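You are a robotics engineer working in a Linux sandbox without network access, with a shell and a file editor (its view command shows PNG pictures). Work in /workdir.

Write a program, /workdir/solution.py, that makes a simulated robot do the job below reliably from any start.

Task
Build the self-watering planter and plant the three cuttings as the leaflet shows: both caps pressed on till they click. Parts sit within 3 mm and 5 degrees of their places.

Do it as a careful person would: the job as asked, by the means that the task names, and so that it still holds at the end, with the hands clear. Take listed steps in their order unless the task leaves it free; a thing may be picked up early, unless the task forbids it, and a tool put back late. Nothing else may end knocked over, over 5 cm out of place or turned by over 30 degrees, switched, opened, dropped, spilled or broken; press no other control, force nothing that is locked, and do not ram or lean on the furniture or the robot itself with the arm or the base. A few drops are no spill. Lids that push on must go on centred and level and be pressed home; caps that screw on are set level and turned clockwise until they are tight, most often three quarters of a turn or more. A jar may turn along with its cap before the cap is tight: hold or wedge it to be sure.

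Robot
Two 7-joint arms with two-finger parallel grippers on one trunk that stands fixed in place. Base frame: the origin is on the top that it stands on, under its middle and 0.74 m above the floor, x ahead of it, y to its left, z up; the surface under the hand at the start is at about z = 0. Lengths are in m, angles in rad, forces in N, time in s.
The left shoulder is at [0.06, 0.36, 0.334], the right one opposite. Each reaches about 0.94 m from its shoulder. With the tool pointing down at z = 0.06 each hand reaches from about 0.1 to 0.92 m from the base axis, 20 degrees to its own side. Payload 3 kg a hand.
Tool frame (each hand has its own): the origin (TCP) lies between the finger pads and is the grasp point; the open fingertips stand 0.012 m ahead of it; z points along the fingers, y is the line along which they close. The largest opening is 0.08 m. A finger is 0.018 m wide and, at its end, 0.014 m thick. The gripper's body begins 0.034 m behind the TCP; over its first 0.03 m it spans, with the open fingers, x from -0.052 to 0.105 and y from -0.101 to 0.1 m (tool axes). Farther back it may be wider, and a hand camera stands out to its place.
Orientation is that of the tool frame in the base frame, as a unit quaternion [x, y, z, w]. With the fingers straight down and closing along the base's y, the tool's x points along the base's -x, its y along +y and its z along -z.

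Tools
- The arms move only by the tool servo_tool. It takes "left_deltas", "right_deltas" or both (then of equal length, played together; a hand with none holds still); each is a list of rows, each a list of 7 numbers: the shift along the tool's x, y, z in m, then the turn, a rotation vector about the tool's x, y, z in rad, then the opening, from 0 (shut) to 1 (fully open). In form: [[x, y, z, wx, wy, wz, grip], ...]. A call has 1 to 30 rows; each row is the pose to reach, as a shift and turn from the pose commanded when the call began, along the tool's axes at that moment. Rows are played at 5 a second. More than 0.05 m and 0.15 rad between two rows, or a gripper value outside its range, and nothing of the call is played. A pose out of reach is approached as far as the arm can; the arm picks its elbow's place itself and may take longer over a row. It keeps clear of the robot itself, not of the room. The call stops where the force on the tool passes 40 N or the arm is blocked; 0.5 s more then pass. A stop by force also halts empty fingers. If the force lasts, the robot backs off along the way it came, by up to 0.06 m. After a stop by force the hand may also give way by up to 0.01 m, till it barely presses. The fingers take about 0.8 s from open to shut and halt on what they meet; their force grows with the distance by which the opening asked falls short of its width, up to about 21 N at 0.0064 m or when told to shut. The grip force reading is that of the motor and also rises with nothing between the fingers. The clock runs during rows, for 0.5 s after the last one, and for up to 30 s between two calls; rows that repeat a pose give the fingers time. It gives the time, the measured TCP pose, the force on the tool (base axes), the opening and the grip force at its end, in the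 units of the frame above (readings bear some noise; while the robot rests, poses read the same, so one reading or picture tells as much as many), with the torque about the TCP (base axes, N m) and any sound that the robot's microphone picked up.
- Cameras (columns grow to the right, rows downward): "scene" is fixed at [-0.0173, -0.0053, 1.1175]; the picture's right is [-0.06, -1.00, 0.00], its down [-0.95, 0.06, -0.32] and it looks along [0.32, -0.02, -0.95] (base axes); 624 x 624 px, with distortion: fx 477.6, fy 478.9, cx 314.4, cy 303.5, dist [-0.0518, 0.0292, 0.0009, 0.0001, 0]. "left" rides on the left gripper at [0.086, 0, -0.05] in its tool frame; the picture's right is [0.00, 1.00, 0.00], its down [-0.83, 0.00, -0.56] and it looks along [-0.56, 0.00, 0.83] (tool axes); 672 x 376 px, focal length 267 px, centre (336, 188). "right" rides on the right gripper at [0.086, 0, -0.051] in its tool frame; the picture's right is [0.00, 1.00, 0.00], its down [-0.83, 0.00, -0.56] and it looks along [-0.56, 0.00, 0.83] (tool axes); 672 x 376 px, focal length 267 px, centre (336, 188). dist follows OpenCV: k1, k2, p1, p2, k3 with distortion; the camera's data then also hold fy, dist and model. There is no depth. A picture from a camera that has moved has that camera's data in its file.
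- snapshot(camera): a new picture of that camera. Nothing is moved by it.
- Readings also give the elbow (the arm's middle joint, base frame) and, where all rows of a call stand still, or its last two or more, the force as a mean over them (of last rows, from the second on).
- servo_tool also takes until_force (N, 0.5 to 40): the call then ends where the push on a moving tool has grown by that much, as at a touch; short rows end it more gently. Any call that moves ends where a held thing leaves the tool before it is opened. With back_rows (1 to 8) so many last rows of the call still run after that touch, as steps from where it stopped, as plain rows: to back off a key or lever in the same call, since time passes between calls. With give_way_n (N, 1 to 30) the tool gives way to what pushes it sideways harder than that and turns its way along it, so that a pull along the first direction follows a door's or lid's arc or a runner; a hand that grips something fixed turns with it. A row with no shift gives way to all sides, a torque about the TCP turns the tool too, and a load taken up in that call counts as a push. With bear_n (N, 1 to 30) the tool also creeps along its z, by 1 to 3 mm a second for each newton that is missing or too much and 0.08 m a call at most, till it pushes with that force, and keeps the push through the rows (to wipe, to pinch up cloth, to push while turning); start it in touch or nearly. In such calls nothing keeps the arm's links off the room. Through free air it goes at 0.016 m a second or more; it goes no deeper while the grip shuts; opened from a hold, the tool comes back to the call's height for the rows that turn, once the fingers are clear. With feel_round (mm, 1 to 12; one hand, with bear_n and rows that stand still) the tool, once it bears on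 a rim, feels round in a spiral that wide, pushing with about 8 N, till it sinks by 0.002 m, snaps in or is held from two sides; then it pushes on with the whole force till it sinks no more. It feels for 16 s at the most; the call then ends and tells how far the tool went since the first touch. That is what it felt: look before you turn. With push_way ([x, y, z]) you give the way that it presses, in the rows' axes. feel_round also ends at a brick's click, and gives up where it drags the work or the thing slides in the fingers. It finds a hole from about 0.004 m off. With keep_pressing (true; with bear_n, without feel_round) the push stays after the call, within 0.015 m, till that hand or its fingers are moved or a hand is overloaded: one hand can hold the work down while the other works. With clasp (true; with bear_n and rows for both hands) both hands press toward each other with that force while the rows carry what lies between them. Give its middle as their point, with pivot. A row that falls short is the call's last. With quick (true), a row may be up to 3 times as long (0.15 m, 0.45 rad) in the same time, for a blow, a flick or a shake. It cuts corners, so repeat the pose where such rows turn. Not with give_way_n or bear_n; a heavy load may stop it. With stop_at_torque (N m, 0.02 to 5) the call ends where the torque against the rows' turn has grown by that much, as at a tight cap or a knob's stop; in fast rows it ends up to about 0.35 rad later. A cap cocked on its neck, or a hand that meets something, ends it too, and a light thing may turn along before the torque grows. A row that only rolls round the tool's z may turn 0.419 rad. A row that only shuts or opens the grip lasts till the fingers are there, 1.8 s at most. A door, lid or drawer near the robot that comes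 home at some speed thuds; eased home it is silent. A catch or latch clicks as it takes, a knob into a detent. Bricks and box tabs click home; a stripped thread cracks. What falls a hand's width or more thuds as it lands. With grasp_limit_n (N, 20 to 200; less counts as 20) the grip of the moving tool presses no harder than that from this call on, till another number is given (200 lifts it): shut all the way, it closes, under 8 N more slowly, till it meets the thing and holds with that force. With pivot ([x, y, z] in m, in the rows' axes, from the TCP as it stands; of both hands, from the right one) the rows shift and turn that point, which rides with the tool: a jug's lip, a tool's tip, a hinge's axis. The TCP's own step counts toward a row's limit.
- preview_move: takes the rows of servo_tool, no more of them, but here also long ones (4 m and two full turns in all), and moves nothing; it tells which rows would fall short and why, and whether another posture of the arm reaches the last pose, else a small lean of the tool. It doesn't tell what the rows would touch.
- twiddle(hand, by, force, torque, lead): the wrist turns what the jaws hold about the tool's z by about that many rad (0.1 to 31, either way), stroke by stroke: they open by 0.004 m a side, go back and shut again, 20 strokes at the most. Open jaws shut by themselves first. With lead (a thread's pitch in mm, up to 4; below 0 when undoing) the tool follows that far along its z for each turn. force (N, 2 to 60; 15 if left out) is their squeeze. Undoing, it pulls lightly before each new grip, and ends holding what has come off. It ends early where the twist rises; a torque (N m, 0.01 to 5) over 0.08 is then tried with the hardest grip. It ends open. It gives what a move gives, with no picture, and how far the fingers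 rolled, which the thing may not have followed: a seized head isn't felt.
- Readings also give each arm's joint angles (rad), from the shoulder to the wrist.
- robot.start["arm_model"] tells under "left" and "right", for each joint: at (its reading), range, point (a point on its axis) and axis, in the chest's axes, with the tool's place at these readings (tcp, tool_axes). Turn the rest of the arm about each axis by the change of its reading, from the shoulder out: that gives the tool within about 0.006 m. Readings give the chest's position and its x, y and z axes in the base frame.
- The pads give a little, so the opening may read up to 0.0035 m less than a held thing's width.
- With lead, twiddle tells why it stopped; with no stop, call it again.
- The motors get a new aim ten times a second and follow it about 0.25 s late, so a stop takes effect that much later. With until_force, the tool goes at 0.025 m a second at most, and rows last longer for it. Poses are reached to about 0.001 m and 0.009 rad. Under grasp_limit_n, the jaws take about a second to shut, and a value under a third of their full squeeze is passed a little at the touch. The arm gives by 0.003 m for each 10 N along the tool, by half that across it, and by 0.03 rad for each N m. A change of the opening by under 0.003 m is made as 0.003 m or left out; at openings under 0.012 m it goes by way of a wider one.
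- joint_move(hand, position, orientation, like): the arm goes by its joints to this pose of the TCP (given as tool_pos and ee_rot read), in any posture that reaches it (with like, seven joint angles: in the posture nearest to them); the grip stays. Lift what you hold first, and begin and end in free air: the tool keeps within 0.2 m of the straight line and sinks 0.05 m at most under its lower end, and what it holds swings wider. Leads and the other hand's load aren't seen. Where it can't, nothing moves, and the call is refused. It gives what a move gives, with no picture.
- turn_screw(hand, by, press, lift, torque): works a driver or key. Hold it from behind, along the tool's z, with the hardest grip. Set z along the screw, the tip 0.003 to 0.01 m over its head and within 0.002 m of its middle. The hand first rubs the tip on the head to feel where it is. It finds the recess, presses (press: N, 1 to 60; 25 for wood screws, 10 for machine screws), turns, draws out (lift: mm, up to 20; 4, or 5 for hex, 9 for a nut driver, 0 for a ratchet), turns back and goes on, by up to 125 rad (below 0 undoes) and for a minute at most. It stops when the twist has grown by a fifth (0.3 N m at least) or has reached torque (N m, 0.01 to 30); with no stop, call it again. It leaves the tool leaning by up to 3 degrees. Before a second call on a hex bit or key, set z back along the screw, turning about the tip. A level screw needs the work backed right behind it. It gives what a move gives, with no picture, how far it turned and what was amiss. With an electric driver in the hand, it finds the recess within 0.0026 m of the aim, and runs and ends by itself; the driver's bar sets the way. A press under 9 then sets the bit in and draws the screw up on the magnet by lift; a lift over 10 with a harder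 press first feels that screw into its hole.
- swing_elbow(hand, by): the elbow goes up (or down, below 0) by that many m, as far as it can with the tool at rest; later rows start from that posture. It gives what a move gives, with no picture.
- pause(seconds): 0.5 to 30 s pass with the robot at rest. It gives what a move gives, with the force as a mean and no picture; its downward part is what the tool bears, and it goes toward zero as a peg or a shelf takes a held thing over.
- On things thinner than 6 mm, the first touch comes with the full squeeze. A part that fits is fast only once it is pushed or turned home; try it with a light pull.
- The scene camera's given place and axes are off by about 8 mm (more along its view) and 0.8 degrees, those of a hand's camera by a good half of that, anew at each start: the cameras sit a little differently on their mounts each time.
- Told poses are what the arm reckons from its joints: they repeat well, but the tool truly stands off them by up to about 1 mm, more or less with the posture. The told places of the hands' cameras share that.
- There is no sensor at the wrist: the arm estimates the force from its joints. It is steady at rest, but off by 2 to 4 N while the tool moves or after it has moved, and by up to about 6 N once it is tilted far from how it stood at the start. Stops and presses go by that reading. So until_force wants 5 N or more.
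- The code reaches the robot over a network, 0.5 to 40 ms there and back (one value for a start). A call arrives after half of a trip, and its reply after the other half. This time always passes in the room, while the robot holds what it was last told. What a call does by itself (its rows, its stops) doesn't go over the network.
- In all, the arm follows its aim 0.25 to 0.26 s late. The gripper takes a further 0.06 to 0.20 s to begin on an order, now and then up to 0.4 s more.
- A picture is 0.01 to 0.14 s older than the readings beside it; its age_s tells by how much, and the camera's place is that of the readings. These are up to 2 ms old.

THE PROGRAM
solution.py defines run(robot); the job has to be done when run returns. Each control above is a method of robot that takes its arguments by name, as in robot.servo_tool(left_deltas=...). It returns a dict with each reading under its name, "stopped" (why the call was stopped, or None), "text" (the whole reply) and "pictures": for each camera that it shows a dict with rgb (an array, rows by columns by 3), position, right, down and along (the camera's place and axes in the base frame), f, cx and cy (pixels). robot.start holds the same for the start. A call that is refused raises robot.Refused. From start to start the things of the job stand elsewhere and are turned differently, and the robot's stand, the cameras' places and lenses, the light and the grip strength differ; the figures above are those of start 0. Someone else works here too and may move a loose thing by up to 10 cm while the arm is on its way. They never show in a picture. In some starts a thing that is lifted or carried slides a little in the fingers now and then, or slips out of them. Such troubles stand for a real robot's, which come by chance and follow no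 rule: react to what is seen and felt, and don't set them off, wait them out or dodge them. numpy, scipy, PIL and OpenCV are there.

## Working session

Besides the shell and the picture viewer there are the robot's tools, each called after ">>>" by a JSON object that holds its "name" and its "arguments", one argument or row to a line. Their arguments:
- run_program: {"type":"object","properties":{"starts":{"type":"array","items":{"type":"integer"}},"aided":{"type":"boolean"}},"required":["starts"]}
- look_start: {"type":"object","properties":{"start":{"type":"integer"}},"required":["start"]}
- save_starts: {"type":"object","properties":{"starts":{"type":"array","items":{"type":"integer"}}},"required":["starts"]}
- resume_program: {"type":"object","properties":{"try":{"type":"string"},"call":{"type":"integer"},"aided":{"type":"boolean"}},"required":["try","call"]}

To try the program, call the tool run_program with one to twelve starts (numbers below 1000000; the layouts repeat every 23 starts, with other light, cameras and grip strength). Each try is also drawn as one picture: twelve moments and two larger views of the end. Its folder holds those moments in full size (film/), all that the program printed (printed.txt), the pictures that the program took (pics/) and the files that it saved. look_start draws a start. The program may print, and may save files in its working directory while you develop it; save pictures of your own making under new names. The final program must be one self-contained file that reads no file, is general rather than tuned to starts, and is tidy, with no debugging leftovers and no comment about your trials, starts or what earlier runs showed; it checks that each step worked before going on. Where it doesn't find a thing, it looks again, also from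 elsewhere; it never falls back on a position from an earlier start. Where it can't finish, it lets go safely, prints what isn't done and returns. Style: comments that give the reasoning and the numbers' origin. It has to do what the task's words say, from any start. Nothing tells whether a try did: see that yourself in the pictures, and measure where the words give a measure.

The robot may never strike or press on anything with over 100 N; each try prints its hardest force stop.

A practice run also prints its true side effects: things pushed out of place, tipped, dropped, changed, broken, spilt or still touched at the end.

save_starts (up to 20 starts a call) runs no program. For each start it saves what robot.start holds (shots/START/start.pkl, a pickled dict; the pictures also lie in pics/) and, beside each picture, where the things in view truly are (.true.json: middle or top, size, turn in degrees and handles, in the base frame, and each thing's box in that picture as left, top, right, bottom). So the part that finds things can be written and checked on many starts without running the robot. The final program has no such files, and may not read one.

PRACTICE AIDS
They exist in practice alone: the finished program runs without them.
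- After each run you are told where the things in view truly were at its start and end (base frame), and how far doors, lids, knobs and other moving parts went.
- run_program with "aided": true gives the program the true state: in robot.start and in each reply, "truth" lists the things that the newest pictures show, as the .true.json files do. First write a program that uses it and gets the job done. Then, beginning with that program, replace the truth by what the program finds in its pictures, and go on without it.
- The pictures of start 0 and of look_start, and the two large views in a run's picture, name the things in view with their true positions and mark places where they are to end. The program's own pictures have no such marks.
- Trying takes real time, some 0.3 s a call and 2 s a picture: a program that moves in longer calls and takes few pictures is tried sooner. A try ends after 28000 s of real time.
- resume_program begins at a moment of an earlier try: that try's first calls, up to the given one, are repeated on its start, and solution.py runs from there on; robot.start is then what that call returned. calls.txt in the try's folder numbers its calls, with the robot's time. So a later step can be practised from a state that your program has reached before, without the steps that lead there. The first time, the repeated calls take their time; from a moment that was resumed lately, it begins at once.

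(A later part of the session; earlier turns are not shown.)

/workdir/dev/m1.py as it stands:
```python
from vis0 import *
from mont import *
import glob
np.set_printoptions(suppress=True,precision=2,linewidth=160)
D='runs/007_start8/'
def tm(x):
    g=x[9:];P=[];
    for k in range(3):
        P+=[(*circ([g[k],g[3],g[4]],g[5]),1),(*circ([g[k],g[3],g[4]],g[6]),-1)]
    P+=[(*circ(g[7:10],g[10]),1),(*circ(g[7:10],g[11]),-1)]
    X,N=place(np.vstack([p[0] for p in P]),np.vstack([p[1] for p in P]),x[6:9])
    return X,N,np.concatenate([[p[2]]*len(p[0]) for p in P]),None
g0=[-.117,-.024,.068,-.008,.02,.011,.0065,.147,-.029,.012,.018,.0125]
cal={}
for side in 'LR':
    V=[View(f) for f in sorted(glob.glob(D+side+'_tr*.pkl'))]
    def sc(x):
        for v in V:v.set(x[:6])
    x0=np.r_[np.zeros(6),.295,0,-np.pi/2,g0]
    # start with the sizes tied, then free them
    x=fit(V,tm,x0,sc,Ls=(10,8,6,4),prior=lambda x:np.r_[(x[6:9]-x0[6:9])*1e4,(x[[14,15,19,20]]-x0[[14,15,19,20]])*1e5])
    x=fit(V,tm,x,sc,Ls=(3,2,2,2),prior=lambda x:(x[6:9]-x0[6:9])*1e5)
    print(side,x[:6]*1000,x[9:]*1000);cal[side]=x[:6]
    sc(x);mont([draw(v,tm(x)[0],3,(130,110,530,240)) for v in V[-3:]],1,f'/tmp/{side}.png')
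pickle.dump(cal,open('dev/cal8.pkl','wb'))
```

```bash
cd /workdir && cat dev/mouthlib.py; echo ------; cat /tmp/m1.py; echo ------; cat /tmp/m2.py; echo -----; cat dev/mouthset.py
```

```text
from rv import *
SETS=pickle.load(open('/tmp/mouth.pkl','rb'))
def load_set(o):
    V=[]
    for e,f in zip(o['es'],o['fs']):
        a=FA(e['side']);a.width=e['width'];a.mount=e['mount'];a.camera_error=e['err'];a.gains=e['gains']
        V.append(View(a,dict(e['pic'],rgb=cv2.imread(f)[...,::-1].copy()),e['balls']))
    others=[Thing(SH[n],p) for n,p,f,h in o['es'][0]['things'] if n!='gauge cap']
    pose=o['pose'] if o['right'] is not False else twins_of(GAUGE_CAP,o['pose'])[1]
    return V,Thing(GAUGE_CAP,pose),others
def crop(v,t,size=130,half=.03):
    c=v.pixels(t.middle);h=half*v.focal/v.local(t.middle)[2]
    M=np.array([[size/2/h,0,size/2-c[0]*size/2/h],[0,size/2/h,size/2-c[1]*size/2/h]])
    im=cv2.warpAffine((v.rgb*v.arm.gains*1.3).clip(0,255).astype(np.uint8),M,(size,size),flags=cv2.INTER_CUBIC)
    return im,M
------
import sys; sys.path.insert(0,'/workdir/dev')
from mouthlib import *
R=np.arange(4,17.01,.25);N=72;out=[]
def resid(c,V,ot):
    E=[]
    for v in V:
        pts,nrm,br=v.edges_of(c,ot)
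        if len(pts):
            off,good=v.nearest_edges(v.pixels(pts),nrm,br,3);loc=placed(inverse(c.pose),pts)
            E.append(np.c_[off,good,loc[:,2]/MM,np.full(len(pts),v.focal/v.local(c.middle)[2]*MM),np.full(len(pts),unit(c.middle-v.pose[:3,3])@c.pose[:3,2])])
    return np.vstack(E)
for o in SETS:
    V,t,ot=load_set(o);rec=dict(run=o['run'],n=o['n'],right=o['right'],H=[])
    for tw in twins_of(GAUGE_CAP,t.pose):
        c=Thing(GAUGE_CAP,tw);sup=settle(c,V,ot);P=[]
        for v in V:
            facing=unit(c.pose[:3,3]-v.pose[:3,3])@c.pose[:3,2]
            ex=unit(np.cross(UP,c.pose[:3,2]));fr=pose_of(c.pose[:3,3],np.array([ex,np.cross(c.pose[:3,2],ex),c.pose[:3,2]]).T)
            pts=np.array([placed(fr,ring(r*MM,[0,0,0],N)) for r in R])
            P.append((facing,v.sample(v.tones,v.pixels(pts)),v.sees(pts[33],ot),v.focal/v.local(c.pose[:3,3])[2]*MM))
        rec['H'].append(dict(sup=sup,old=3*mouth_shown(c,V,ot),P=P,pose=c.pose,E=resid(c,V,ot)))
    out.append(rec)
pickle.dump(out,open('/tmp/mp.pkl','wb'))
------
import pickle,numpy as np
from scipy.ndimage import gaussian_filter1d as g
out=pickle.load(open('/tmp/mp.pkl','rb'));R=np.arange(4,17.01,.25)
ix=lambda r:int(round((r-4)/.25))
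def agg(h,f,lo=.2,hi=1):
    s=[0];w=[.3/72]
    for fa,T,seen,px in h['P']:
        if lo<fa<hi and seen.mean()>.5: s.append(f(T,seen));w.append(fa**2*seen.mean())
    return np.average(s,weights=w)
def step(T,a,b,c=0): return T[ix(a),:,c]-T[ix(b),:,c]
F={'sup':lambda h:h['sup'],'old':lambda h:h['old']}
F['absmed']=lambda h:agg(h,lambda T,s:abs(np.median(step(T,9.75,12.25)[s])))
F['medabs']=lambda h:agg(h,lambda T,s:np.median(np.abs(step(T,9.75,12.25)[s])))
F['edgeness']=lambda h:agg(h,lambda T,s:abs(np.median((step(T,10,12)-.5*step(T,8,10)-.5*step(T,11.75,13.5))[s])))
for a,b in((9,12.25),(10,12),(6,12.5),(5,9.5)):
  for c in (0,1,2):
    F[f'near{a}-{b}c{c}']=lambda h,a=a,b=b,c=c:agg(h,lambda T,s:np.median(step(T,a,b,c)[s]))
    F[f'far{a}-{b}c{c}']=lambda h,a=a,b=b,c=c:agg(h,lambda T,s:np.median(step(T,a,b,c)[s]),-1,-.2)
for tol in(.3,.5,.8):
    F[f'res{tol}']=lambda h,tol=tol:(h['E'][:,1]*np.exp(-.5*((h['E'][:,0]-np.median(h['E'][h['E'][:,1]>0,0]))/tol)**2)).mean()
F['line']=lambda h:agg(h,lambda T,s:(np.median(T[:ix(6),:,0].mean(0)[44:65])-T[:ix(6),:,0].mean(0)[48:61].min()).clip(0,.2))
F['darkside']=lambda h:agg(h,lambda T,s:np.ptp(np.percentile(g(T[ix(9),:,0],2,mode='wrap'),[5,50])))
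M={}
for k,f in F.items():
    m=np.array([f(r['H'][0])-f(r['H'][1]) for r in out]);M[k]=m
    print('%-16s mean/sd %5.2f wrong %2d  mean %.3f'%(k,m.mean()/m.std(),(m*np.sign(m.mean())<=0).sum(),m.mean()),' 216:',(m[[i for i,r in enumerate(out) if r['run']==(35,216)]]/m.std()).round(1))
pickle.dump(M,open('/tmp/mM.pkl','wb'))
print()
def show(name,m):
    o=np.argsort(m)[:4];print('%-28s mean %.3f m/sd %.2f'%(name,m.mean(),m.mean()/m.std()),[(out[i]['run'],out[i]['n'],round(m[i],3)) for i in o])
show('c1',M['near6-12.5c1'])
for a in (4,5,6,7,8):
  for b in (12,12.5,13):
    for lo in (.2,):
      f=lambda h:agg(h,lambda T,s:np.mean((step(T,a,b,1)+step(T,a,b,2))[s].clip(-.1,.1)),lo)
      m=np.array([f(r['H'][0])-f(r['H'][1]) for r in out]);show(f'{a} {b} {lo}',m)
-----
# collects the close views of the lying gauge cap: /tmp/mouth.pkl = [(run, n, views, pose, others)]
from rv import *
import re
out=[]
for D in sorted(glob.glob('/workdir/runs/0[23]*_start*')):
    m=re.match(r'.*/(\d+)_start(\d+)',D);r=(int(m[1]),int(m[2]))
    if r[0]<21 or not os.path.exists(D+'/dev.pkl'): continue
    try: d=pickle.load(open(D+'/dev.pkl','rb'))
    except Exception: continue
    F=sorted((f for f in glob.glob(D+'/pics/*.png') if not os.path.basename(f).startswith('000') and 'scene' not in f),key=lambda f:int(os.path.basename(f).split('_')[0]))[-len(d['views']):]
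    E=d['views'];i=0
    while i<len(E):
        if E[i]['tag']!='inspect gauge cap': i+=1;continue
        j=i
        while j<len(E) and E[j]['tag']=='inspect gauge cap' and j-i<7: j+=1
        nx=E[j] if j<len(E) else None
        pose=nx and next((p for n,p,f,h in nx['things'] if n=='gauge cap'),None)
        if pose is not None and abs(pose[2,2])<.3 and j-i>=6:
            tr=[t for e in E[i:j] for t in e['truth'] or [] if t['name']=='gauge cap']
            right=None if not tr else bool(thing_of(tr[-1]).pose[:3,2]@pose[:3,2]>0)
            right=not(r==(35,216) and E[i]['n']>700)
            out.append(dict(run=r,n=E[i]['n'],es=[{k:v for k,v in e.items() if k not in('truth',)} for e in E[i:j]],fs=F[i:j],pose=pose,right=right))
        i=j
pickle.dump(out,open('/tmp/mouth.pkl','wb'));print(len(out),[(o['run'],o['n']) for o in out if o['right'] is False],sum(o['right'] is None for o in out))
```

```bash
cd /workdir && cat src/f_find.py
```

```text
# ----------------------------------------------------------------------------- finding things

def set_gains(arm, views):
    """Sets the camera's gains by the table. Its dull green fills a quarter of the views at least,
    and only a few small things are greener, whatever the camera's cast."""
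    pixels = np.vstack([cv2.blur(view.rgb.astype(np.float32), (4, 4))[::4, ::4].reshape(-1, 3) for view in views])
    tones = np.log(pixels + DARK) @ TONES
    green = tones[np.argsort(tones[:, 1])[len(tones) // 30:len(tones) // 8]]
    table = (np.abs(tones - np.median(green, 0)) < [1, 0.09, 0.12]).all(1)
    arm.gains = (TABLE_RGB / np.median(pixels[table], 0)).astype(np.float32)


class Evidence:
    """What the views say of a colour at each point of a lattice over an area of the table: up to
    1 for each view that shows it there, down to -1 for each that shows just what the map has behind
    that point. Views in which the map's things or the robot hide the point have no say."""

    STEP = np.array([3, 3, 6]) * MM

    def __init__(self, views, colour, things, table, area, height=0.2):
        self.corner = np.r_[area[0], 0.003]
        size = np.ceil((np.r_[area[1], height] - self.corner) / self.STEP).astype(int)
        self.votes, self.voters = np.zeros((2, *size[::-1]), np.float32)
        xs, ys = np.arange(size[0], dtype=np.float32), np.arange(size[1], dtype=np.float32)[:, None]
        for view in views:
            depths, backdrop, borders = view.backdrop(things, table)
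            say = view.likeness(colour) - backdrop * (colour != "table")
            say[borders & (say > 0)] *= 0.5     # where two colours blur, they may pass for a third
            layers = np.dstack([say, depths + 0.002])
            lens = np.array([[view.focal, 0, view.centre[0]], [0, view.focal, view.centre[1]], [0, 0, 1]])
            to_pixels = lens @ (inverse(view.pose) @ pose_of(self.corner, np.diag(self.STEP)))[:3]
            for level in range(size[2]):
                warp = np.c_[to_pixels[:, :2], to_pixels[:, 2:] @ [level, 1]].astype(np.float32)
                said, limit = cv2.split(cv2.warpPerspective(
                    layers, warp, tuple(size[:2]), flags=cv2.WARP_INVERSE_MAP | cv2.INTER_NEAREST))
                depth = warp[2, 0] * xs + (warp[2, 1] * ys + warp[2, 2])
                seen = (depth > 0.03) & (depth < limit)
                self.votes[level] += said * seen
                self.voters[level] += seen

    def at(self, poses, points):
        """The votes and the voters at a thing's points, in a row for each of its poses. Outside
        the lattice all speaks against it."""
        points = points @ poses[:, :3, :3].swapaxes(1, 2) + poses[:, None, :3, 3]
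        cells = np.moveaxis((points - self.corner) / self.STEP, -1, 0)[::-1]
        cells[0] = cells[0].clip(0)
        return (map_coordinates(self.votes, cells, order=1, cval=-1),
                map_coordinates(self.voters, cells, order=1, cval=2))

    def merits(self, poses, probes, halo=()):
        """For each pose the mean say at the probes, less what speaks for the colour in the halo.
        What few views see counts for less. Only upright things stand in holes, so for any other
        pose what no view sees counts against it."""
        votes, voters = self.at(poses, probes)
        merits = (votes / (voters + 0.7) - 0.4 * (voters < 0.5) * (poses[:, 2, 2:3] < 0.98)).mean(1)
        if len(halo):
            votes, voters = self.at(poses, halo)
            merits -= (votes.clip(0) / (voters + 0.7)).mean(1)
        return merits

    def best_points(self, count, random):
        """Points drawn from those with the best say."""
        say = self.votes / (self.voters + 1.5)
        cells = np.argwhere(say >= say.max() - 0.4 * abs(say.max()))
        return self.corner + cells[random.integers(len(cells), size=count), ::-1] * self.STEP


def table_edges(views):
    """The corners of the table (least and greatest x and y), as far as the views show it."""
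    area = np.array([[-0.1, -1.2], [1.2, 1.2]])
    evidence = Evidence(views, "table", [], area, area, 0.004)
    green = (evidence.votes[0] > 0.4 * np.maximum(evidence.voters[0], 1)).astype(np.uint8)
    cells = np.argwhere(cv2.morphologyEx(green, cv2.MORPH_OPEN, np.ones((15, 15))))[:, ::-1]
    if not len(cells):
        raise Trouble("the table is not to be seen")
    corners = area[0] + np.array([cells.min(0), cells.max(0)]) * Evidence.STEP[:2]
    corners[0, 0] = min(corners[0, 0], -0.03)       # the near edge lies behind the robot's feet
    return corners


def search(shape, evidence, random, count=6000):
    """The poses of the shape that the evidence bears out best, and how well each.

    A candidate is the x and y of its middle, its height over the table, and its heading, tilt
    and spin. Heights and tilts below 0 count as 0: most things stand upright on the table, so any
    other pose has to be borne out a little better. What is not picked up is always upright, and
    the leaflet faces the robot.
    """
    def poses_of(draws):
        lift, tilt = draws[:, [2, 4]].clip(0, [0.2, 0.3 if shape is DECK else np.pi]).T * bool(shape.grips)
        heading = 0.7 * np.sin(draws[:, 3]) - np.pi / 2 if shape is LEAFLET else draws[:, 3]
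        poses = turns_about(2, heading) @ turns_about(1, tilt) @ turns_about(2, draws[:, 5] * (tilt > 0))
        lowest = (poses[:, 2, :3] @ shape.corners.T).min(1)
        return moved(poses, np.c_[draws[:, :2] - poses[:, :2, :3] @ shape.middle, lift - lowest])

    def merits(draws):
        return evidence.merits(poses_of(draws), shape.probes, shape.halo) - 0.04 * (draws[:, [2, 4]] > 0).sum(1)

    # Each first candidate has one of its probes on a point with a good say.
    draws = np.c_[np.zeros((count, 3)), random.uniform(-np.pi, np.pi, (count, 3))]
    draws[::4, 4:6 if shape is ARCH else 5] = np.pi / 2       # on its side; an arch then lies flat
    draws[:, 4] *= bool(shape.grips) and shape is not DECK
    poses = poses_of(draws)
    probes = shape.probes[random.integers(len(shape.probes), size=count), :, None]
    draws[:, :3] = evidence.best_points(count, random) - (poses[:, :3, :3] @ probes)[..., 0] - poses[:, :3, 3]
    draws[random.uniform(size=count) < 0.6, 2] = -0.01
    merit = merits(draws)
    changes = np.r_[np.full(3, 0.002 + 0.1 * shape.extent), 0.15 if shape.large else 0.3, 0.2, 0.3]
    for generation in range(12):
        # At about the same spot, the best few of each height and tilt stay, so that rivals live on.
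        keep, crowd = [], max(4 - generation // 2, 1)
        for k in np.argsort(-merit):
            alike = ((np.linalg.norm(draws[keep, :2] - draws[k, :2], axis=1) < shape.extent)
                     & (np.abs(draws[keep, 2:5:2].clip(0) - draws[k, 2:5:2].clip(0)) < [0.02, 0.5]).all(1))
            keep += [k] * bool(alike.sum() < crowd)
            if len(keep) >= 8 * crowd:
                break
        changed = draws[keep, None] + 0.8 ** generation * changes * random.normal(size=(len(keep), 50, 6))
        if shape.extent > 0.045:    # a long thing fits nearly as well when it is slid along itself
            slides = 0.7 * shape.extent * random.uniform(-1, 1, (len(keep), 20, 1))
            changed[:, 30:] = draws[keep, None]
            changed[:, 30:, :3] += poses_of(draws[keep])[:, None, :3, 0 if shape.large else 2] * slides
        changed[:, 0] = draws[keep]
        changed[draws[keep, 4] <= 0, :, 4] = 0
        found = merits(changed.reshape(-1, 6)).reshape(len(keep), -1)
        draws, merit = changed[np.arange(len(keep)), found.argmax(1)], found.max(1)
    best = [k for k in np.argsort(-merit)[:5] if merit[k] > max(merit.max() - 0.15, 0.12)]
    return zip(poses_of(draws)[best], merit[best])


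def settle(thing, views, others):
    """Fits a thing that is roughly found to its edges. Returns the share of them that is there."""
    free = bool(thing.shape.grips)
    for reach in (0.01, 0.005) if thing.shape.large else (0.005,):
        spin = reach / max(thing.shape.extent, 0.02)
        spread = np.r_[reach, reach, free * np.array([0.003, 0.05, 0.05]), spin]
        support = align(thing, views, others, spread, reach)[0]
    # What is nearly upright, or nearly on the table, is taken to be so, unless that fits clearly worse.
    askew = -1, None
    if tilt_of(thing.pose) < 0.15:
        askew = support - 0.12, thing.pose
        thing.pose = moved(thing.set_down(thing.middle * [1, 1, 0], True), thing.bottom * UP)
    # A tall, thin thing's outline tells little of its height. If it reaches into the board, it stands in a recess.
    sunk = thing.standing and thing.bottom < (BOARD_TOP - 4) * MM and any(
        np.abs(placed(inverse(other.pose), thing.middle)[:2]).max() < 0.115 for other in others if other.shape is BOARD)
    resting = sunk or thing.bottom < 0.0025
    thing.pose = moved(thing.pose, resting * (sunk * RECESS_FLOOR * MM - thing.bottom) * UP)
    spread = [0.002, 0.002, 0.002 * (not resting), 0, 0, 0.05 * (thing.shape.turns or not thing.standing)]
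    plain = align(thing, views, others, spread, 0.003)[0], thing.pose
    support, thing.pose = plain if plain[0] > askew[0] else askew
    return support


def twins_of(shape, pose):
    """The poses that colour alone does not tell from this one."""
    twists = (turns_about(2, np.arange(4) * np.pi / 2) if shape is BOARD else
              turns_about(2, [0, np.pi]) if shape in (TROUGH, DECK) else
              turns_about(0, [0] if shape in (LEAFLET, ARCH, CUTTING) else [0, np.pi]))
    return pose @ moved(twists, shape.middle) @ pose_of(-shape.middle)


def spin_by_leaves(cutting, views, others, table):
    leaves = Evidence(views, "leaf", others, table, cutting.middle[:2] + [[-0.08], [0.08]])
    blades = np.vstack([piece.skin for piece in CUTTING.pieces if piece.colour == "leaf"])
    spun = cutting.pose @ turns_about(2, np.arange(90) * 4 * DEG)
    cutting.pose = spun[leaves.merits(spun, blades).argmax()]


def mouth_shown(cap, views, others):
    """The clear cap's outline is nearly the same either way round. But the rim of its mouth, from
    11 mm out, is a tenth darker than what lies within, and its closed end is plain. Above 0 if
    the views show such a rim where this pose has the mouth, below 0 if they show none."""
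    inner, rim = (placed(cap.pose, ring(radius * MM, [0, 0, 0], 60)) for radius in (9, 12.3))
    steps, weights = [0.0], [0.3]
    for view in views:
        facing = unit(cap.pose[:3, 3] - view.pose[:3, 3]) @ cap.pose[:3, 2]
        seen = view.sees(rim, others)
        if facing > 0.2 and seen.any():
            within, outside = view.sample(view.tones, view.pixels(np.array([inner[seen], rim[seen]])))[..., 0]
            steps += list((within - outside).clip(-0.15, 0.15) - 0.04)      # glints are clipped
            weights += [facing ** 2] * seen.sum()
    return np.average(steps, weights=weights)


def collar_shown(tube, views, others):
    """The tube's ends differ by little more than its collar. How well the views show the tube's
    colour where this pose has the collar stand out from its outline; from -0.5 to 0.5."""
    brim, fits = ring(12.6 * MM, 84 * MM * UP, 120), [0.5] * 5
    for view in views:
        enter, leave = TUBE.pieces[0].span(placed(inverse(tube.pose), view.pose[:3, 3]), brim)
        points = placed(tube.pose, brim[leave < enter])
        pixels = view.pixels(points[view.sees(points, others)])
        fits += list(view.sample(view.likeness(TUBE.colour), pixels[None])[0]) if len(pixels) else []
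    return np.mean(fits) - 0.5


def calibrate(trough, views):
    """Measures the trough, and how far each camera stands off its told place, in views of the
    trough from several sides. Which way round it stands shows only now."""
    arms, trials = list({view.arm: None for view in views}), []
    for pose in twins_of(TROUGH, trough.pose):
        trough.pose, supports = pose, []
        for arm in arms:
            arm.camera_error = np.eye(4)
        for shift, reach, both in ((0.006, 0.016, False), (0.003, 0.008, False), (0.002, 0.003, True)):
            supports = [align(trough, [view for view in views if both or view.arm is arm], [],
                              [shift, shift, 0, 0, 0, 0.02], reach, calibrate=arm)[0] for arm in arms]
        trials.append((min(supports), trough.pose, [arm.camera_error for arm in arms]))
    support, trough.pose, errors = max(trials, key=lambda trial: trial[0])
    for arm, error in zip(arms, errors):
        arm.camera_error = error
    return support


def find(shape, views, things, table, area, random, likely=None):
    """A thing of this shape that the views show in the area and that is not among the things on
    the map; or None. Both its colour and its edges have to be there. Against a pose that is
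    likely beforehand, any other has to fit much better."""
    height = 0.03 if shape is LEAFLET else max(shape.height + 0.08, 0.15)
    # In a dim picture the deck could pass for the trough that it covers.
    behind = [thing for thing in things if (shape, thing.shape) != (DECK, TROUGH)]
    evidence = Evidence(views, shape.colour, behind, table, area, height)
    best, best_merit = None, 0.8
    find.log = []  # DEV
    candidates = [(twin, merit) for pose, merit in search(shape, evidence, random) for twin in twins_of(shape, pose)
                  if twin[2, 2] > -0.7 or shape not in (ARCH, CUTTING, FLOAT)]      # these cannot stand on their heads
    if likely is not None:
        candidates.append((likely, evidence.merits(likely[None], shape.probes, shape.halo)[0] + 0.15))
    for pose, merit in candidates:
        thing = Thing(shape, pose)
        if shape is CUTTING:
            spin_by_leaves(thing, views, things, table)
        # A thing is rather upright than on its side, and rather so than upside down.
        whole = 2 * merit + settle(thing, views, things) + 0.05 * thing.pose[2, 2]
        if shape is GAUGE_CAP:
            whole += 3 * mouth_shown(thing, views, things)
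        if shape is TUBE:
            whole += 0.6 * collar_shown(thing, views, things)
        find.log.append((whole, merit, *thing.middle / MM, tilt_of(thing.pose) / DEG))  # DEV
        if whole > best_merit:
            best, best_merit = thing, whole
    if best:
        # From afar, only plain cases are taken for sure. Leaves and the clear cap's mouth need a close look.
        best.sure = (best_merit > 1.3 and tilt_of(best.pose) < 0.01 and best.bottom < 0.025
                     and shape not in (CUTTING, GAUGE_CAP))
    return best
```

```bash
cd /workdir && cat src/h_job.py
```

```text
# ----------------------------------------------------------------------------- the job

CAPS = (FILLER_CAP, GAUGE_CAP)
TOUCH = 6       # N; the force reading strays by up to 4 N while the tool moves


class Step:
    """One part's place: at this point (mm) in the frame of the thing that the step base has fitted.
    From where the part first meets its hole or neck it sinks by sink; from above all round it, by
    depth. It has gone in once it stands no more than proud over its place. A part that its hole
    does not centre may be left as far off as play."""

    def __init__(self, shape, base, at, sink=0, depth=None, proud=3, play=np.inf):
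        self.shape, self.base, self.at = shape, base, np.array(at) * MM
        self.sink, self.lift = sink * MM, (depth or sink) * MM + HOVER
        self.proud, self.play = proud * MM, play * MM
        self.thing = None

    @property
    def guide(self):
        """The thing by which the place is measured. So that the play of pot and cutting does not
        add up, a cutting goes by the deck."""
        return (self.base.base if self.shape is CUTTING else self.base).thing

    @property
    def seat(self):
        base = self.base.thing.pose if self.base.thing else self.base.seat
        return base @ pose_of(self.at)

    @property
    def place(self):
        return Place(self.seat, self.lift, self.shape.turns)

    def holds(self, thing):
        """Whether the thing is down in this place. A part that has missed its hole stands at least
        7 mm too high. Only a cutting is free to turn, and the task allows 5 degrees."""
        off = inverse(self.place.nearest(self.shape, thing.pose)) @ thing.pose
        rise = np.abs((placed(off, self.shape.corners) - self.shape.corners)[:, 2]).max()
        return bool(rise < 0.004 and np.hypot(*off[:2, 3]) < (0.01 if self.shape is DECK else 0.005)
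                    and tilt_of(off) < 5 * DEG and abs(yaw_of(off)) < 3.5 * DEG)

    def miss(self, thing):
        """How far the thing's middle is off to the side."""
        return np.hypot(*(thing.middle - placed(self.seat, self.shape.middle))[:2])

    def met_by(self, thing):
        """Whether the thing may stay as it is. A millimetre is allowed for the measurement."""
        return self.holds(thing) and self.miss(thing) < self.play + 0.001


def leaflet_steps(trough):
    """The steps in the leaflet's order. A cutting's lower leaf points to the end with the gauge.
    The deck is only 2.5 mm high at its middle when one side is caught on the rim; caps stand
    2 mm high till they click. Of the task's 3 mm, up to 1.5 go to the deck's play in the trough.
    An arch rocks by up to 2 mm for a while, and stays 4 mm off if it tips to the end of its play."""
    start = Step(TROUGH, None, (0, 0, 0))
    start.thing = trough
    deck = Step(DECK, start, (0, 0, 53), sink=7, proud=1.8)
    pots = [Step(POT, deck, (*place, -13), sink=25) for place in POT_PLACES]
    tube = Step(TUBE, deck, (*GAUGE_PLACE, -45), sink=57)
    return [*[Step(WICK, start, (*place, 8), sink=12, depth=52) for place in POT_PLACES],
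            deck, Step(FILLER_CAP, deck, (*FILLER_PLACE, 14), sink=11, proud=4), *pots,
            tube, Step(FLOAT, tube, (0, 0, 4), sink=91),
            Step(GAUGE_CAP, tube, (0, 0, 87), sink=8, depth=22, proud=4),
            *[Step(ARCH, deck, (*place, 12), sink=20, play=2) for place in ARCH_PLACES],
            *[Step(CUTTING, pot, (0, 0, 4), sink=36, play=1.2) for pot in pots]]


class Builder(Crew):
    """Carries out the steps."""

    def __init__(self, robot):
        super().__init__(robot)
        self.steps = leaflet_steps(self.trough)
        self.checked = False    # the whole planter has been looked at since the last move

    # -- handling

    def enter(self, arm, way):
        self.planner.tried.append((arm, way.goal))
        self.travel(arm, way.gate_joints, way.gate)
        arm.way = way

    def lift(self, arm):
        """Straight up to the top of the hand's way."""
        arm.move(moved(arm.aim, max(arm.way.above[2, 3] - arm.aim[2, 3], 0.001) * UP), pace=0.25)

    def leave(self, arm):
        """Up and out of the hand's way, into free air."""
        if arm.aim[2, 3] < arm.way.above[2, 3] - 0.003:
            self.lift(arm)
        way, arm.way = arm.way, None
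        arm.move(way.gate, pace=0.5)

    def measure_hold(self, arm, view):
        """Fits the held thing to the view. Between the flat pads it can only slide along them, turn
        about the line along which they close and, where it is round, roll. Mostly it has not, so a
        larger slide has to fit clearly better."""
        thing, trials = arm.load, []
        _, _, along, point = (arm.hold @ arm.grip.frame)[:3].T
        frame = view.tool @ pose_of(point) @ turn(y=np.arctan2(along[0], along[2]))
        for slide, handicap in ((0.0005, 0), (0.003, 0.08), (0.007, 0.15)):
            thing.pose = view.tool @ arm.hold
            roll = 0.015 + 12 * slide * (thing.shape is not DECK)
            spread = [slide, 0.0005, slide, 0.015, 0.01 + 15 * slide, roll]
            support, count = align(thing, [view], self.others(), spread, 0.001 + 2 * slide, frame=frame)
            change = inverse(view.tool) @ thing.pose @ inverse(arm.hold)  # DEV
            note('  hold', slide / MM, support, count, change[:3, 3] / MM, rotation_vector(change[:3, :3]) / DEG, 'err', Dev.err(thing))  # DEV
            # A few edges are soon matched by chance, so they count for less.
            trials.append((support * count / (count + 15) - handicap, inverse(view.tool) @ thing.pose))
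            if trials[-1][0] > 0.75:
                break
        support, hold = max(trials, key=lambda trial: trial[0])
        arm.hold = hold if support > 0.33 else arm.hold
        thing.pose = view.tool @ arm.hold

    def pick(self, plan):
        """Takes the thing. It is measured from three heights on the way, as it may have been moved."""
        arm, thing, way = plan.arm, plan.thing, plan.pick
        expected, views = thing.pose, []
        Dev.tag = 'pick ' + thing.shape.name  # DEV
        self.stand_aside(self.planner.other(arm), plan.aside)
        arm.set_opening(plan.grip.openings[0])
        self.enter(arm, way)
        for slide in (0.003, 0.002):
            views.append(self.look(arm))
            there = self.measure(thing, views[-1:], slide) and self.measure(thing, views, slide)
            thing.lost = not there or gap_between(thing.pose, expected)[0] > 0.012
            if any(other.lost for other in self.things):
                self.planner.tried.pop()
                raise Trouble("something is not where it was")
            arm.move(moved(thing.pose @ inverse(expected) @ way.goal, way.lift * UP))
        thing.set_here = False
        if arm.lower(way.lift, 0.004, TOUCH + 2):
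            thing.sure = False
            raise Trouble(f"the fingers met something on their way to the {thing.shape.name}")
        self.measure(thing, views + [self.look(arm)], 0.001)
        # 20 N is the gentlest grip that there is; 200 lifts the limit.
        arm.set_opening(0, grasp_limit_n=20 if thing.shape is CUTTING else 200)
        note('  width', arm.width / MM)  # DEV
        if not -0.005 < arm.width - plan.grip.width < 0.003:    # the pads give by up to 3.5 mm
            thing.sure = thing.lost     # either way it is looked for close by
            raise Trouble(f"the fingers did not close on the {thing.shape.name}")
        # Closing has drawn the grip's point into the middle between the pads.
        hold = inverse(arm.pose) @ thing.pose
        arm.hold = moved(hold, [0, -placed(hold, plan.grip.point)[1], 0])
        arm.load, arm.grip, arm.origin = thing, plan.grip, Place(thing.pose, thing.lift)
        thing.held, thing.lost = True, False
        self.lift(arm)
        Dev.tag = 'lifted ' + thing.shape.name  # DEV
        self.measure_hold(arm, self.look(arm))
        self.leave(arm)
        self.planner.tried.pop()

    def line_up(self, arm, place, sink, step):
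        """Brings the held thing to just over its hole. Returns the tool's pose at which it will be
        home. The part and its place are measured in the same pictures, so that errors cancel."""
        shape = arm.load.shape
        Dev.tag = 'hover ' + shape.name  # DEV
        for height in (sink + 0.008, sink + 0.003):
            view = self.look(arm)
            self.measure_hold(arm, view)
            if step and (step.guide.lost or not self.measure(step.guide, [view], 0.001)):
                step.guide.lost = True
                raise Trouble(f"the {step.guide.shape.name} is not where it was")
            goal = (step.place if step else place).nearest(shape, arm.way.goal @ arm.hold) @ inverse(arm.hold)
            if not self.planner.allows(goal, arm.grip.openings[1]):
                raise Trouble(f"the {shape.name} has slid too far in the fingers")
            arm.move(moved(goal, (arm.aim[2, 3] - goal[2, 3]) * UP), moved(goal, height * UP), pace=0.15)
        return goal

    def put(self, arm, way, place, step=None):
        """Sets the held thing into the place, which is the step's if there is one, and lets go."""
        thing, goal, sink = arm.load, way.goal, step.sink if step else max(place.lift - HOVER, 0.005)
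        self.enter(arm, way)
        arm.move(way.above, pace=0.5)
        arm.snapped = False
        try:
            for _ in range(3):
                goal = self.line_up(arm, place, sink, step)
                if self.feed(arm, goal, sink, step):
                    break
                self.lift(arm)
            else:
                if step:
                    step.base.thing.sure = False
                raise Trouble(f"the {thing.shape.name} does not go into its place")
        except Slip as slip:    # from here it may well have dropped into its place, so it is looked for there first
            print(f"Trouble: {slip}.")
            note('TROUBLE', slip, 'over its place')  # DEV
        thing.pose = moved(goal, (arm.pose - goal)[:3, 3] * [1, 1, 0]) @ arm.hold
        thing.lift, thing.clicked, thing.presses = max(way.lift, PICK_LIFT), arm.snapped, 0
        arm.load, thing.held, thing.set_here = None, False, True
        self.let_go(arm, thing, step)
        for _ in range(3):
            if step and thing.sure and step.miss(thing) > step.play:
                self.centre(arm, thing, step)
        self.leave(arm)
        if step and thing.sure:
            self.planner.tried.clear()

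    def let_go(self, arm, thing, step):
        """Opens the fingers, lifts them off, and looks whether the thing has stayed in its place.
        What is under strain follows one finger, so the fingers first give it just 2 mm each."""
        thing.sure = False
        arm.set_opening(arm.grip.width + 0.0042)
        if thing.shape is TUBE and thing.standing and not step:
            arm.lower(0.003, 0.001, TOUCH)      # if its collar rests on the pads, it stays hanging on one
        arm.set_opening(arm.grip.openings[1])
        self.lift(arm)
        Dev.tag = 'left ' + thing.shape.name  # DEV
        views = [self.look(arm)]
        thing.sure = self.sits(thing, step, views) if step else self.measure(thing, views, 0.002)
        note('  TRUE', Dev.rec(thing), step and step.miss(thing) / MM)  # DEV

    def centre(self, arm, thing, step):
        """Takes the thing that the hand has just left, and sets it in the middle of its place. A
        cutting may have missed by chance or for hanging aslant, so half the miss is allowed for."""
        seat = step.place.nearest(thing.shape, thing.pose)
        if thing.shape is CUTTING:
            arm.hold = moved(arm.hold, arm.hold[:3, :3] @ ((inverse(seat) @ thing.pose)[:3, 3] * [0.5, 0.5, 0]))
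        grasp, goal = thing.pose @ inverse(arm.hold), seat @ inverse(arm.hold)
        note('  centre', step.miss(thing) / MM)  # DEV
        thing.sure = False
        arm.move(moved(grasp, arm.way.lift * UP), pace=0.25)
        if not arm.lower(arm.way.lift, 0.004, TOUCH):
            arm.set_opening(0)
            arm.move(moved(grasp, 0.003 * UP), moved(goal, 0.003 * UP), pace=0.05)
            arm.lower(0.006, 0.001, TOUCH)
            note('  refed', (arm.pose - goal)[:3, 3] / MM, arm.force)  # DEV
            thing.pose = goal @ arm.hold
            self.let_go(arm, thing, step)

    def feed(self, arm, goal, sink, step):
        """Lowers the held thing, from just over its hole, till it bears. True if it is then home.
        Where it stops short, it stands on the rim, and the hand feels round for the hole."""
        def height():
            return arm.pose[2, 3] - goal[2, 3]

        proud = step.proud if step else 0.004
        touched = arm.lower(0.006, 0.001, TOUCH) or arm.lower(sink + 0.003, 0.0015, TOUCH)
        note('  fed', touched, (arm.pose - goal)[:3, 3] / MM, arm.force)  # DEV
        if height() > proud:
            arm.play([arm.aim] * 3, bear_n=8, feel_round=3, push_way=(-arm.aim[2, :3]).tolist())
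            note('  felt', (arm.pose - goal)[:3, 3] / MM, arm.force)  # DEV
        if height() < proud:
            return touched or not step
        # It may have slid up between the fingers, or down.
        hold = arm.hold
        self.measure_hold(arm, self.look(arm))
        return (arm.pose @ arm.hold - goal @ hold)[2, 3] < proud

    def sits(self, thing, step, views):
        """Whether the views show the thing in the step's place. An arch may lean in its sockets by
        up to 3 degrees."""
        shape, others = thing.shape, self.others(thing)
        seat = step.place.nearest(thing.shape, thing.pose)  # DEV
        trials = [Thing(shape, thing.pose @ turn(x=tip * DEG)) for tip in ((0, -2.5, 2.5) if shape is ARCH else (0,))]
        if shape is CUTTING and len(views) > 1:
            spin_by_leaves(trials[0], views, others, self.planner.table)
        lean = 0.025 if shape in (ARCH, DECK) else 0.008
        spin = 0.08 if shape is CUTTING else 0.002 / shape.extent * bool(shape.turns)
        fits = [align(trial, views, others, [0.001, 0.001, 0.002, lean, lean, spin],
                      0.004 + lean * shape.height, frame=thing.pose) for trial in trials]
        (support, count), trial = max(fits), trials[fits.index(max(fits))]
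        colour = colour_shown(trial, views, others)
        note('  sits', thing.shape.name, support, count, colour, (trial.pose - seat)[:3, 3] / MM, gap_between(trial.pose, seat)[1] / DEG, 'err', Dev.err(trial))  # DEV
        if count >= 20 and not (borne_out(support, colour) and step.holds(trial)):
            return False
        thing.pose = trial.pose if count >= 20 else thing.pose
        return True

    def push(self, arm, way, place):
        """Pushes a thing along with the held tube, and puts the tube away."""
        thing = place.thing
        self.enter(arm, way)
        arm.move(way.above, pace=0.5)
        Dev.tag = 'push ' + thing.shape.name  # DEV
        view = self.look(arm)
        self.measure_hold(arm, view)
        if thing.lost or not self.measure(thing, [view], 0.002):
            thing.lost = True
            raise Trouble(f"the {thing.shape.name} is not where it was")
        goal = moved(way.goal, (Push(thing, place.shift).pose - way.goal @ arm.hold)[:3, 3])
        arm.move(moved(goal, way.lift * UP), pace=0.25)
        thing.sure = thing.set_here = False     # it is looked for round the push's end
        if not arm.lower(way.lift, 0.003, TOUCH):
            arm.creep(place.shift, 0.003, TOUCH)
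            thing.pose = moved(thing.pose, 0.9 * (arm.pose - goal)[:3, 3] * [1, 1, 0])
            note('  pushed', (arm.pose - goal)[:3, 3] / MM, arm.force)  # DEV
            arm.move(goal, pace=0.25)
            self.look(arm)  # DEV
        self.leave(arm)
        self.set_aside(arm)

    def press(self, cap):
        """Presses the cap with the shut fingertips, harder each time, till it is heard to snap."""
        arm, way, aside = self.planner.poke(cap)
        Dev.tag = 'press ' + cap.shape.name  # DEV
        self.stand_aside(self.planner.other(arm), aside)
        arm.set_opening(0)
        self.enter(arm, way)
        before = cap.pose
        self.measure(cap, [self.look(arm)], 0.001)
        above = moved(way.above, (cap.pose - before)[:3, 3])
        arm.move(above, pace=0.3)
        arm.snapped = False
        # The arm gives by up to 12 mm at 40 N. It stops 0.25 s late, so longer strides press harder still.
        for force, stride in ((15, 0.001), (25, 0.001), (35, 0.001), (40, 0.002)):
            if not arm.snapped:
                arm.lower(way.lift + 0.012, stride, force)
                note('  pressed', force, (arm.pose - way.goal)[:3, 3] / MM, arm.force, arm.snapped)  # DEV
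                arm.move(above, pace=0.25)
        cap.clicked, cap.presses = arm.snapped, cap.presses + (not arm.snapped)
        self.leave(arm)
        if not cap.clicked:
            raise Trouble(f"the {cap.shape.name} did not click")

    # -- when something has gone wrong

    def set_aside(self, arm, skip=0):
        """Puts the held thing on a free spot or back where it was, passing over so many of these
        places. If there is no such way, it is lowered where it is till it bears."""
        thing = arm.load
        thing.pose = arm.pose @ arm.hold
        attitudes = [True] if thing.shape is DECK else [True] * (thing.standing and thing.shape.stands) + [False]
        places = [Place(thing.set_down(spot, upright), HOVER, 0, spot=True)
                  for upright in attitudes for spot in self.planner.free_spots(thing)]
        for place in places + [arm.origin] if thing.shape.stands else [arm.origin] + places:
            way = self.planner.way_down(arm, place)
            skip -= bool(way)
            if skip < 0:
                self.put(arm, way, place)
                thing.sure = thing.set_here = False     # the trouble may have come from a false idea of it
                return
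        arm.way = Way(arm.aim, 0)
        with suppress(Trouble):
            arm.lower(arm.aim[2, 3], 0.004, TOUCH)
        arm.set_opening(arm.grip.openings[0])
        self.mislay(arm)

    def mislay(self, arm):
        """Notes that the hand's load has left it and lies somewhere below."""
        thing, arm.load = arm.load, None
        thing.pose = arm.pose @ arm.hold
        thing.pose = moved(thing.pose, -thing.bottom * UP)
        thing.held, thing.lost, thing.sure, thing.lift = False, True, True, PICK_LIFT

    def recover(self):
        """Brings both hands, empty, into free air."""
        for arm in self.arms:
            for attempt in range(4):
                try:
                    if arm.load and arm.width < arm.grip.width - 0.005:
                        self.mislay(arm)
                    if not arm.load and arm.width > arm.opening + 0.003:      # shut on something else
                        arm.set_opening(arm.width + 0.012)
                    if arm.way:
                        self.leave(arm)
                    if arm.load:
                        self.set_aside(arm, attempt if attempt < 3 else np.inf)
                except Trouble as trouble:
                    self.report(trouble)

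    def report(self, trouble):
        print(f"Trouble: {trouble}.")
        note('TROUBLE', trouble); Dev.trouble()  # DEV
        if isinstance(trouble, Slip) and trouble.arm.load:
            self.mislay(trouble.arm)

    # -- the steps

    def early_move(self):
        """Parts that stand close to the trough may be hemmed in once the planter has grown. The
        plan that takes the next such part away while that is easier; or None."""
        planter = [Thing(step.shape, step.seat) for step in self.steps]
        shapes = [step.shape for step in self.steps]
        for thing in self.things:
            beside = (np.abs(placed(inverse(self.trough.pose), thing.middle)[:2]) < [0.33, 0.21]).all()
            if beside and thing.shape.stands and not (thing.fitted or thing.shape is DECK) and thing.early_moves:
                first = shapes.index(thing.shape)
                gone = [other for other in self.things if other.shape in shapes[:first]]
                move = self.planner.early_move(thing, self.steps[first].place,
                                               planter[:first + shapes.count(thing.shape) - 1], gone)
                thing.early_moves = thing.early_moves - 1 if move else 0
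                if move:
                    return move
        return None

    def advance(self, step):
        """One move toward getting the step done; or, if a part is in its place, the step's end."""
        place = step.place
        loose = [thing for thing in self.planner.all(step.shape) if not thing.fitted]
        for thing in loose:
            if step.met_by(thing) and thing.presses < 2:
                if step.shape in CAPS and not thing.clicked:
                    self.press(thing)
                if step.shape is DECK:      # feeling for the rim may have dragged the trough along
                    self.shift(self.trough, levelled(thing.pose))
                if step.shape not in (ARCH, CUTTING):
                    thing.pose = step.seat
                step.thing, thing.fitted = thing, True
                return
        plan = (step.shape is DECK and self.early_move()) or self.planner.next_move(loose, place)
        if not plan:
            loose[0].sure = False
            raise Trouble(f"no grip is to be had on the {step.shape.name}")
        self.checked = False
        note('PLAN', plan.thing.shape.name, plan.arm.side, plan.thing.middle / MM, 'g', plan.thing.shape.grips.index(plan.grip), Dev.pit(plan.pick), Dev.pit(plan.put), plan.cost, plan.place is place or plan.place.pose[:3, 3] / MM)  # DEV
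        if step.shape is DECK and plan.place is place:
            # The deck will hide the trough, so the hand measures that from the same posture beforehand.
            Dev.tag = 'before deck'  # DEV
            self.stand_aside(self.planner.other(plan.arm), plan.aside)
            self.travel(plan.arm, plan.put.gate_joints, plan.put.gate)
            self.measure(self.trough, [self.look(plan.arm)], 0.003)
        self.pick(plan)
        if isinstance(plan.place, Push):
            self.push(plan.arm, plan.put, plan.place)
        else:
            self.put(plan.arm, plan.put, plan.place, step if plan.place is place else None)

    def check(self):
        """Looks at the finished planter from all sides. What does not seem to sit gets a closer look."""
        Dev.tag = 'check'  # DEV
        views = self.look_round(self.trough.middle + 0.06 * UP, 0.2, 0.25, 4)
        self.measure(self.planner.all(DECK)[0], views, 0.001)
        for step in self.steps:
            step.thing.sure = step.shape in (WICK, FLOAT) or self.sits(step.thing, step, views)     # those are covered
        self.checked = True

    def build(self):
        self.survey()
        troubles = 0
        for _ in range(8 * len(self.steps)):
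            try:
                self.update_map()
                for step in self.steps:
                    # A part that has been knocked since is set anew, unless it is latched or carries others.
                    fast = any(other.base is step and other.thing for other in self.steps)
                    if step.thing and not (step.met_by(step.thing) or fast or step.thing.clicked):
                        step.thing.fitted, step.thing = False, None
                step = next((step for step in self.steps if not step.thing), None)
                if step:
                    self.advance(step)
                elif self.checked:
                    return
                else:
                    self.check()
            except Trouble as trouble:
                troubles += 1
                if troubles > 20 or isinstance(trouble, DeadEnd):
                    raise
                self.report(trouble)
                self.recover()

    def finish(self):
        """Leaves the hands empty and clear, and tells what is not done."""
        self.recover()
        for arm in self.arms:
            with suppress(Trouble):
                self.stand_aside(arm, self.planner.rest(arm))
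        left = [step.shape.name for step in self.steps if not (step.thing and step.holds(step.thing))]
        print(f"Not done: {', '.join(left)}." if left else "The planter is built and planted.")


def run(robot):
    builder = Builder(robot)
    Dev.things = lambda: builder.things  # DEV
    try:
        builder.build()
    except Exception as trouble:    # whatever it is, the hands still have to let go safely
        note(traceback.format_exc())  # DEV
        builder.report(trouble)
    builder.finish()
```

```bash
cd /workdir && grep -n "TONES" -B3 -A3 src/e_view.py | head -60; grep -n "GAUGE_CAP" -A6 src/b_shapes.py | head -50
```

```text
4-
5-# A colour's tones are the logarithms of its brightness, of red over green and of blue over green.
6-# Light and shade change only the first. DARK is added to each level to calm the grain in shadows.
7:TONES, DARK = np.array([[1 / 3, 1, 0], [1 / 3, -1, -1], [1 / 3, 0, 1]], np.float32), 12
8-TABLE_RGB = np.array([62, 78, 73])      # each camera's gains are set so that the table reads this
9-# The things' tones as measured in such pictures, and then how far each of the three spreads.
10-COLOURS = {
--
99-
100-    @cached_property
101-    def tones(self):
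102:        return np.log(cv2.GaussianBlur(self.rgb * self.arm.gains, (0, 0), 0.7) + DARK) @ TONES
103-
104-    def likeness(self, colour):
105-        """How well each pixel fits the colour, from 0 to 1; 0.5 at three spreads off."""
241:GAUGE_CAP = Shape("gauge cap", "clear", [lathed((0, 15), (34, 15), (36, 14.5), (37.5, 13), (38, 11))],
242-                  grips=[Grip((0, 0, 23), 30, (-8, 10)), end_grip(38)])
243-ARCH_LINE = [(-45, 0, 0), *[(-45 * np.cos(a), 0, 126 + 45 * np.sin(a))
244-                            for a in np.linspace(0, np.pi, 11)], (45, 0, 0)]
245-ARCH = Shape("cane arch", "cane", [rod(a, b, 4) for a, b in zip(ARCH_LINE, ARCH_LINE[1:])], grips=[
246-    Grip((0, 0, 170), 8, (-2, 2), along=(1, 0, 0), closing=(0, 1, 0)),
247-    *[Grip((x, 0, 110), 8, (-30, 10), cost=1) for x in (-45, 45)]], turns=2)
```

```bash
cd /workdir && cat > /tmp/m3.py <<'E'
import pickle,numpy as np
out=pickle.load(open('/tmp/mp.pkl','rb'));R=np.arange(4,17.01,.25)
ix=lambda r:int(round((r-4)/.25))
def f(h,a,b,thr,lo,prior=.3/60,clip=.04):
    s=[0];w=[prior]
    for fa,T,seen,px in h['P']:
        if fa>lo and seen.any():
            s.append(np.clip(np.median((T[ix(a),:,1]-T[ix(b),:,1])[seen]),-1,clip)-thr);w.append(fa**2*seen.mean())
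    return np.average(s,weights=w)
sup=np.array([r['H'][0]['sup']-r['H'][1]['sup'] for r in out]);old=np.array([r['H'][0]['old']-r['H'][1]['old'] for r in out])
print('sup',np.sort(sup).round(2)[:6],'old',np.sort(old+sup).round(2)[:6])
for a,b in((7,12.5),(6,12.5),(8,12.5),(7,12.25),(7,13)):
  for lo in(.12,.2):
    for thr in(.013,):
      m=np.array([f(r['H'][0],a,b,thr,lo)-f(r['H'][1],a,b,thr,lo) for r in out])
      print(a,b,lo,thr,'m',np.sort(10*m).round(2)[:6],'tot',np.sort(10*m+sup).round(2)[:6],'med',np.median(10*m).round(2))
a,b,lo,thr=7,12.5,.12,.013
v0=np.array([10*f(r['H'][0],a,b,thr,lo) for r in out]);v1=np.array([10*f(r['H'][1],a,b,thr,lo) for r in out])
print(np.sort(v0).round(2));print(np.sort(v1).round(2))
for i in np.argsort(v0-v1+sup)[:6]: print(out[i]['run'],out[i]['n'],v0[i].round(2),v1[i].round(2),sup[i].round(2),[round(p[0],2) for p in out[i]['H'][0]['P']])
E
./py /tmp/m3.py
```

```text
sup [-0.04 -0.04 -0.03 -0.02 -0.01 -0.01] old [-0.09 -0.07 -0.07 -0.04 -0.03  0.07]
7 12.5 0.12 0.013 m [0.21 0.21 0.23 0.24 0.25 0.25] tot [0.21 0.26 0.26 0.27 0.27 0.28] med 0.4
7 12.5 0.2 0.013 m [0.12 0.19 0.21 0.21 0.24 0.25] tot [0.21 0.21 0.23 0.25 0.26 0.26] med 0.39
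6 12.5 0.12 0.013 m [0.21 0.23 0.25 0.27 0.27 0.27] tot [0.24 0.26 0.27 0.28 0.28 0.31] med 0.4
6 12.5 0.2 0.013 m [0.11 0.21 0.21 0.23 0.26 0.26] tot [0.22 0.22 0.24 0.24 0.26 0.27] med 0.4
8 12.5 0.12 0.013 m [0.18 0.2  0.2  0.21 0.21 0.23] tot [0.16 0.2  0.22 0.24 0.26 0.27] med 0.37
8 12.5 0.2 0.013 m [0.14 0.18 0.2  0.2  0.2  0.21] tot [0.16 0.2  0.22 0.22 0.23 0.24] med 0.37
7 12.25 0.12 0.013 m [0.19 0.2  0.21 0.22 0.23 0.24] tot [0.19 0.25 0.26 0.26 0.26 0.27] med 0.37
7 12.25 0.2 0.013 m [0.13 0.17 0.2  0.21 0.21 0.22] tot [0.19 0.19 0.23 0.23 0.25 0.25] med 0.36
7 13 0.12 0.013 m [0.22 0.24 0.25 0.25 0.25 0.26] tot [0.23 0.26 0.27 0.27 0.28 0.28] med 0.41
7 13 0.2 0.013 m [0.08 0.22 0.22 0.24 0.25 0.25] tot [0.19 0.23 0.24 0.25 0.26 0.27] med 0.41
[0.01 0.02 0.02 0.02 0.04 0.05 0.06 0.07 0.08 0.08 0.08 0.09 0.1  0.12
 0.13 0.14 0.14 0.14 0.15 0.15 0.16 0.17 0.19 0.19 0.19 0.19 0.19 0.2
 0.2  0.2  0.2  0.2  0.2  0.2  0.21 0.21 0.21 0.22 0.22 0.23 0.23 0.23
 0.23 0.23 0.23 0.24 0.24 0.25 0.25 0.26 0.26 0.26 0.26 0.27 0.27 0.27
 0.27 0.27 0.27 0.27 0.27 0.27 0.27 0.27 0.27 0.27 0.27 0.27 0.27]
[-0.33 -0.33 -0.3  -0.28 -0.26 -0.26 -0.26 -0.25 -0.25 -0.25 -0.24 -0.24
 -0.24 -0.24 -0.24 -0.23 -0.23 -0.23 -0.23 -0.23 -0.23 -0.22 -0.22 -0.22
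 -0.21 -0.21 -0.21 -0.21 -0.21 -0.2  -0.2  -0.2  -0.2  -0.2  -0.2  -0.19
 -0.19 -0.19 -0.19 -0.19 -0.19 -0.19 -0.18 -0.18 -0.18 -0.18 -0.17 -0.17
 -0.17 -0.17 -0.17 -0.16 -0.16 -0.16 -0.15 -0.15 -0.15 -0.14 -0.14 -0.14
 -0.14 -0.12 -0.12 -0.11 -0.1  -0.1  -0.1  -0.04 -0.04]
(35, 216) 1108 0.01 -0.24 -0.03 [np.float64(-0.45), np.float64(-0.68), np.float64(-0.15), np.float64(0.49), np.float64(0.23), np.float64(-0.82), np.float64(0.68)]
(35, 216) 1002 0.02 -0.19 0.05 [np.float64(-0.62), np.float64(-0.57), np.float64(-0.03), np.float64(0.5), np.float64(0.06), np.float64(-0.76), np.float64(0.76)]
(35, 216) 736 0.05 -0.21 0.0 [np.float64(0.5), np.float64(0.04), np.float64(-0.58), np.float64(-0.57), np.float64(-0.1), np.float64(0.71), np.float64(-0.73)]
(35, 216) 824 0.02 -0.2 0.05 [np.float64(-0.12), np.float64(0.52), np.float64(0.25), np.float64(-0.45), np.float64(-0.66), np.float64(-0.79), np.float64(0.75)]
(35, 216) 896 0.04 -0.21 0.03 [np.float64(0.04), np.float64(-0.6), np.float64(-0.55), np.float64(0.04), np.float64(0.49), np.float64(-0.76), np.float64(0.71)]
(32, 5) 888 0.02 -0.24 0.03 [np.float64(-0.26), np.float64(-0.6), np.float64(-0.27), np.float64(0.35), np.float64(0.22), np.float64(0.2), np.float64(-0.77)]
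```

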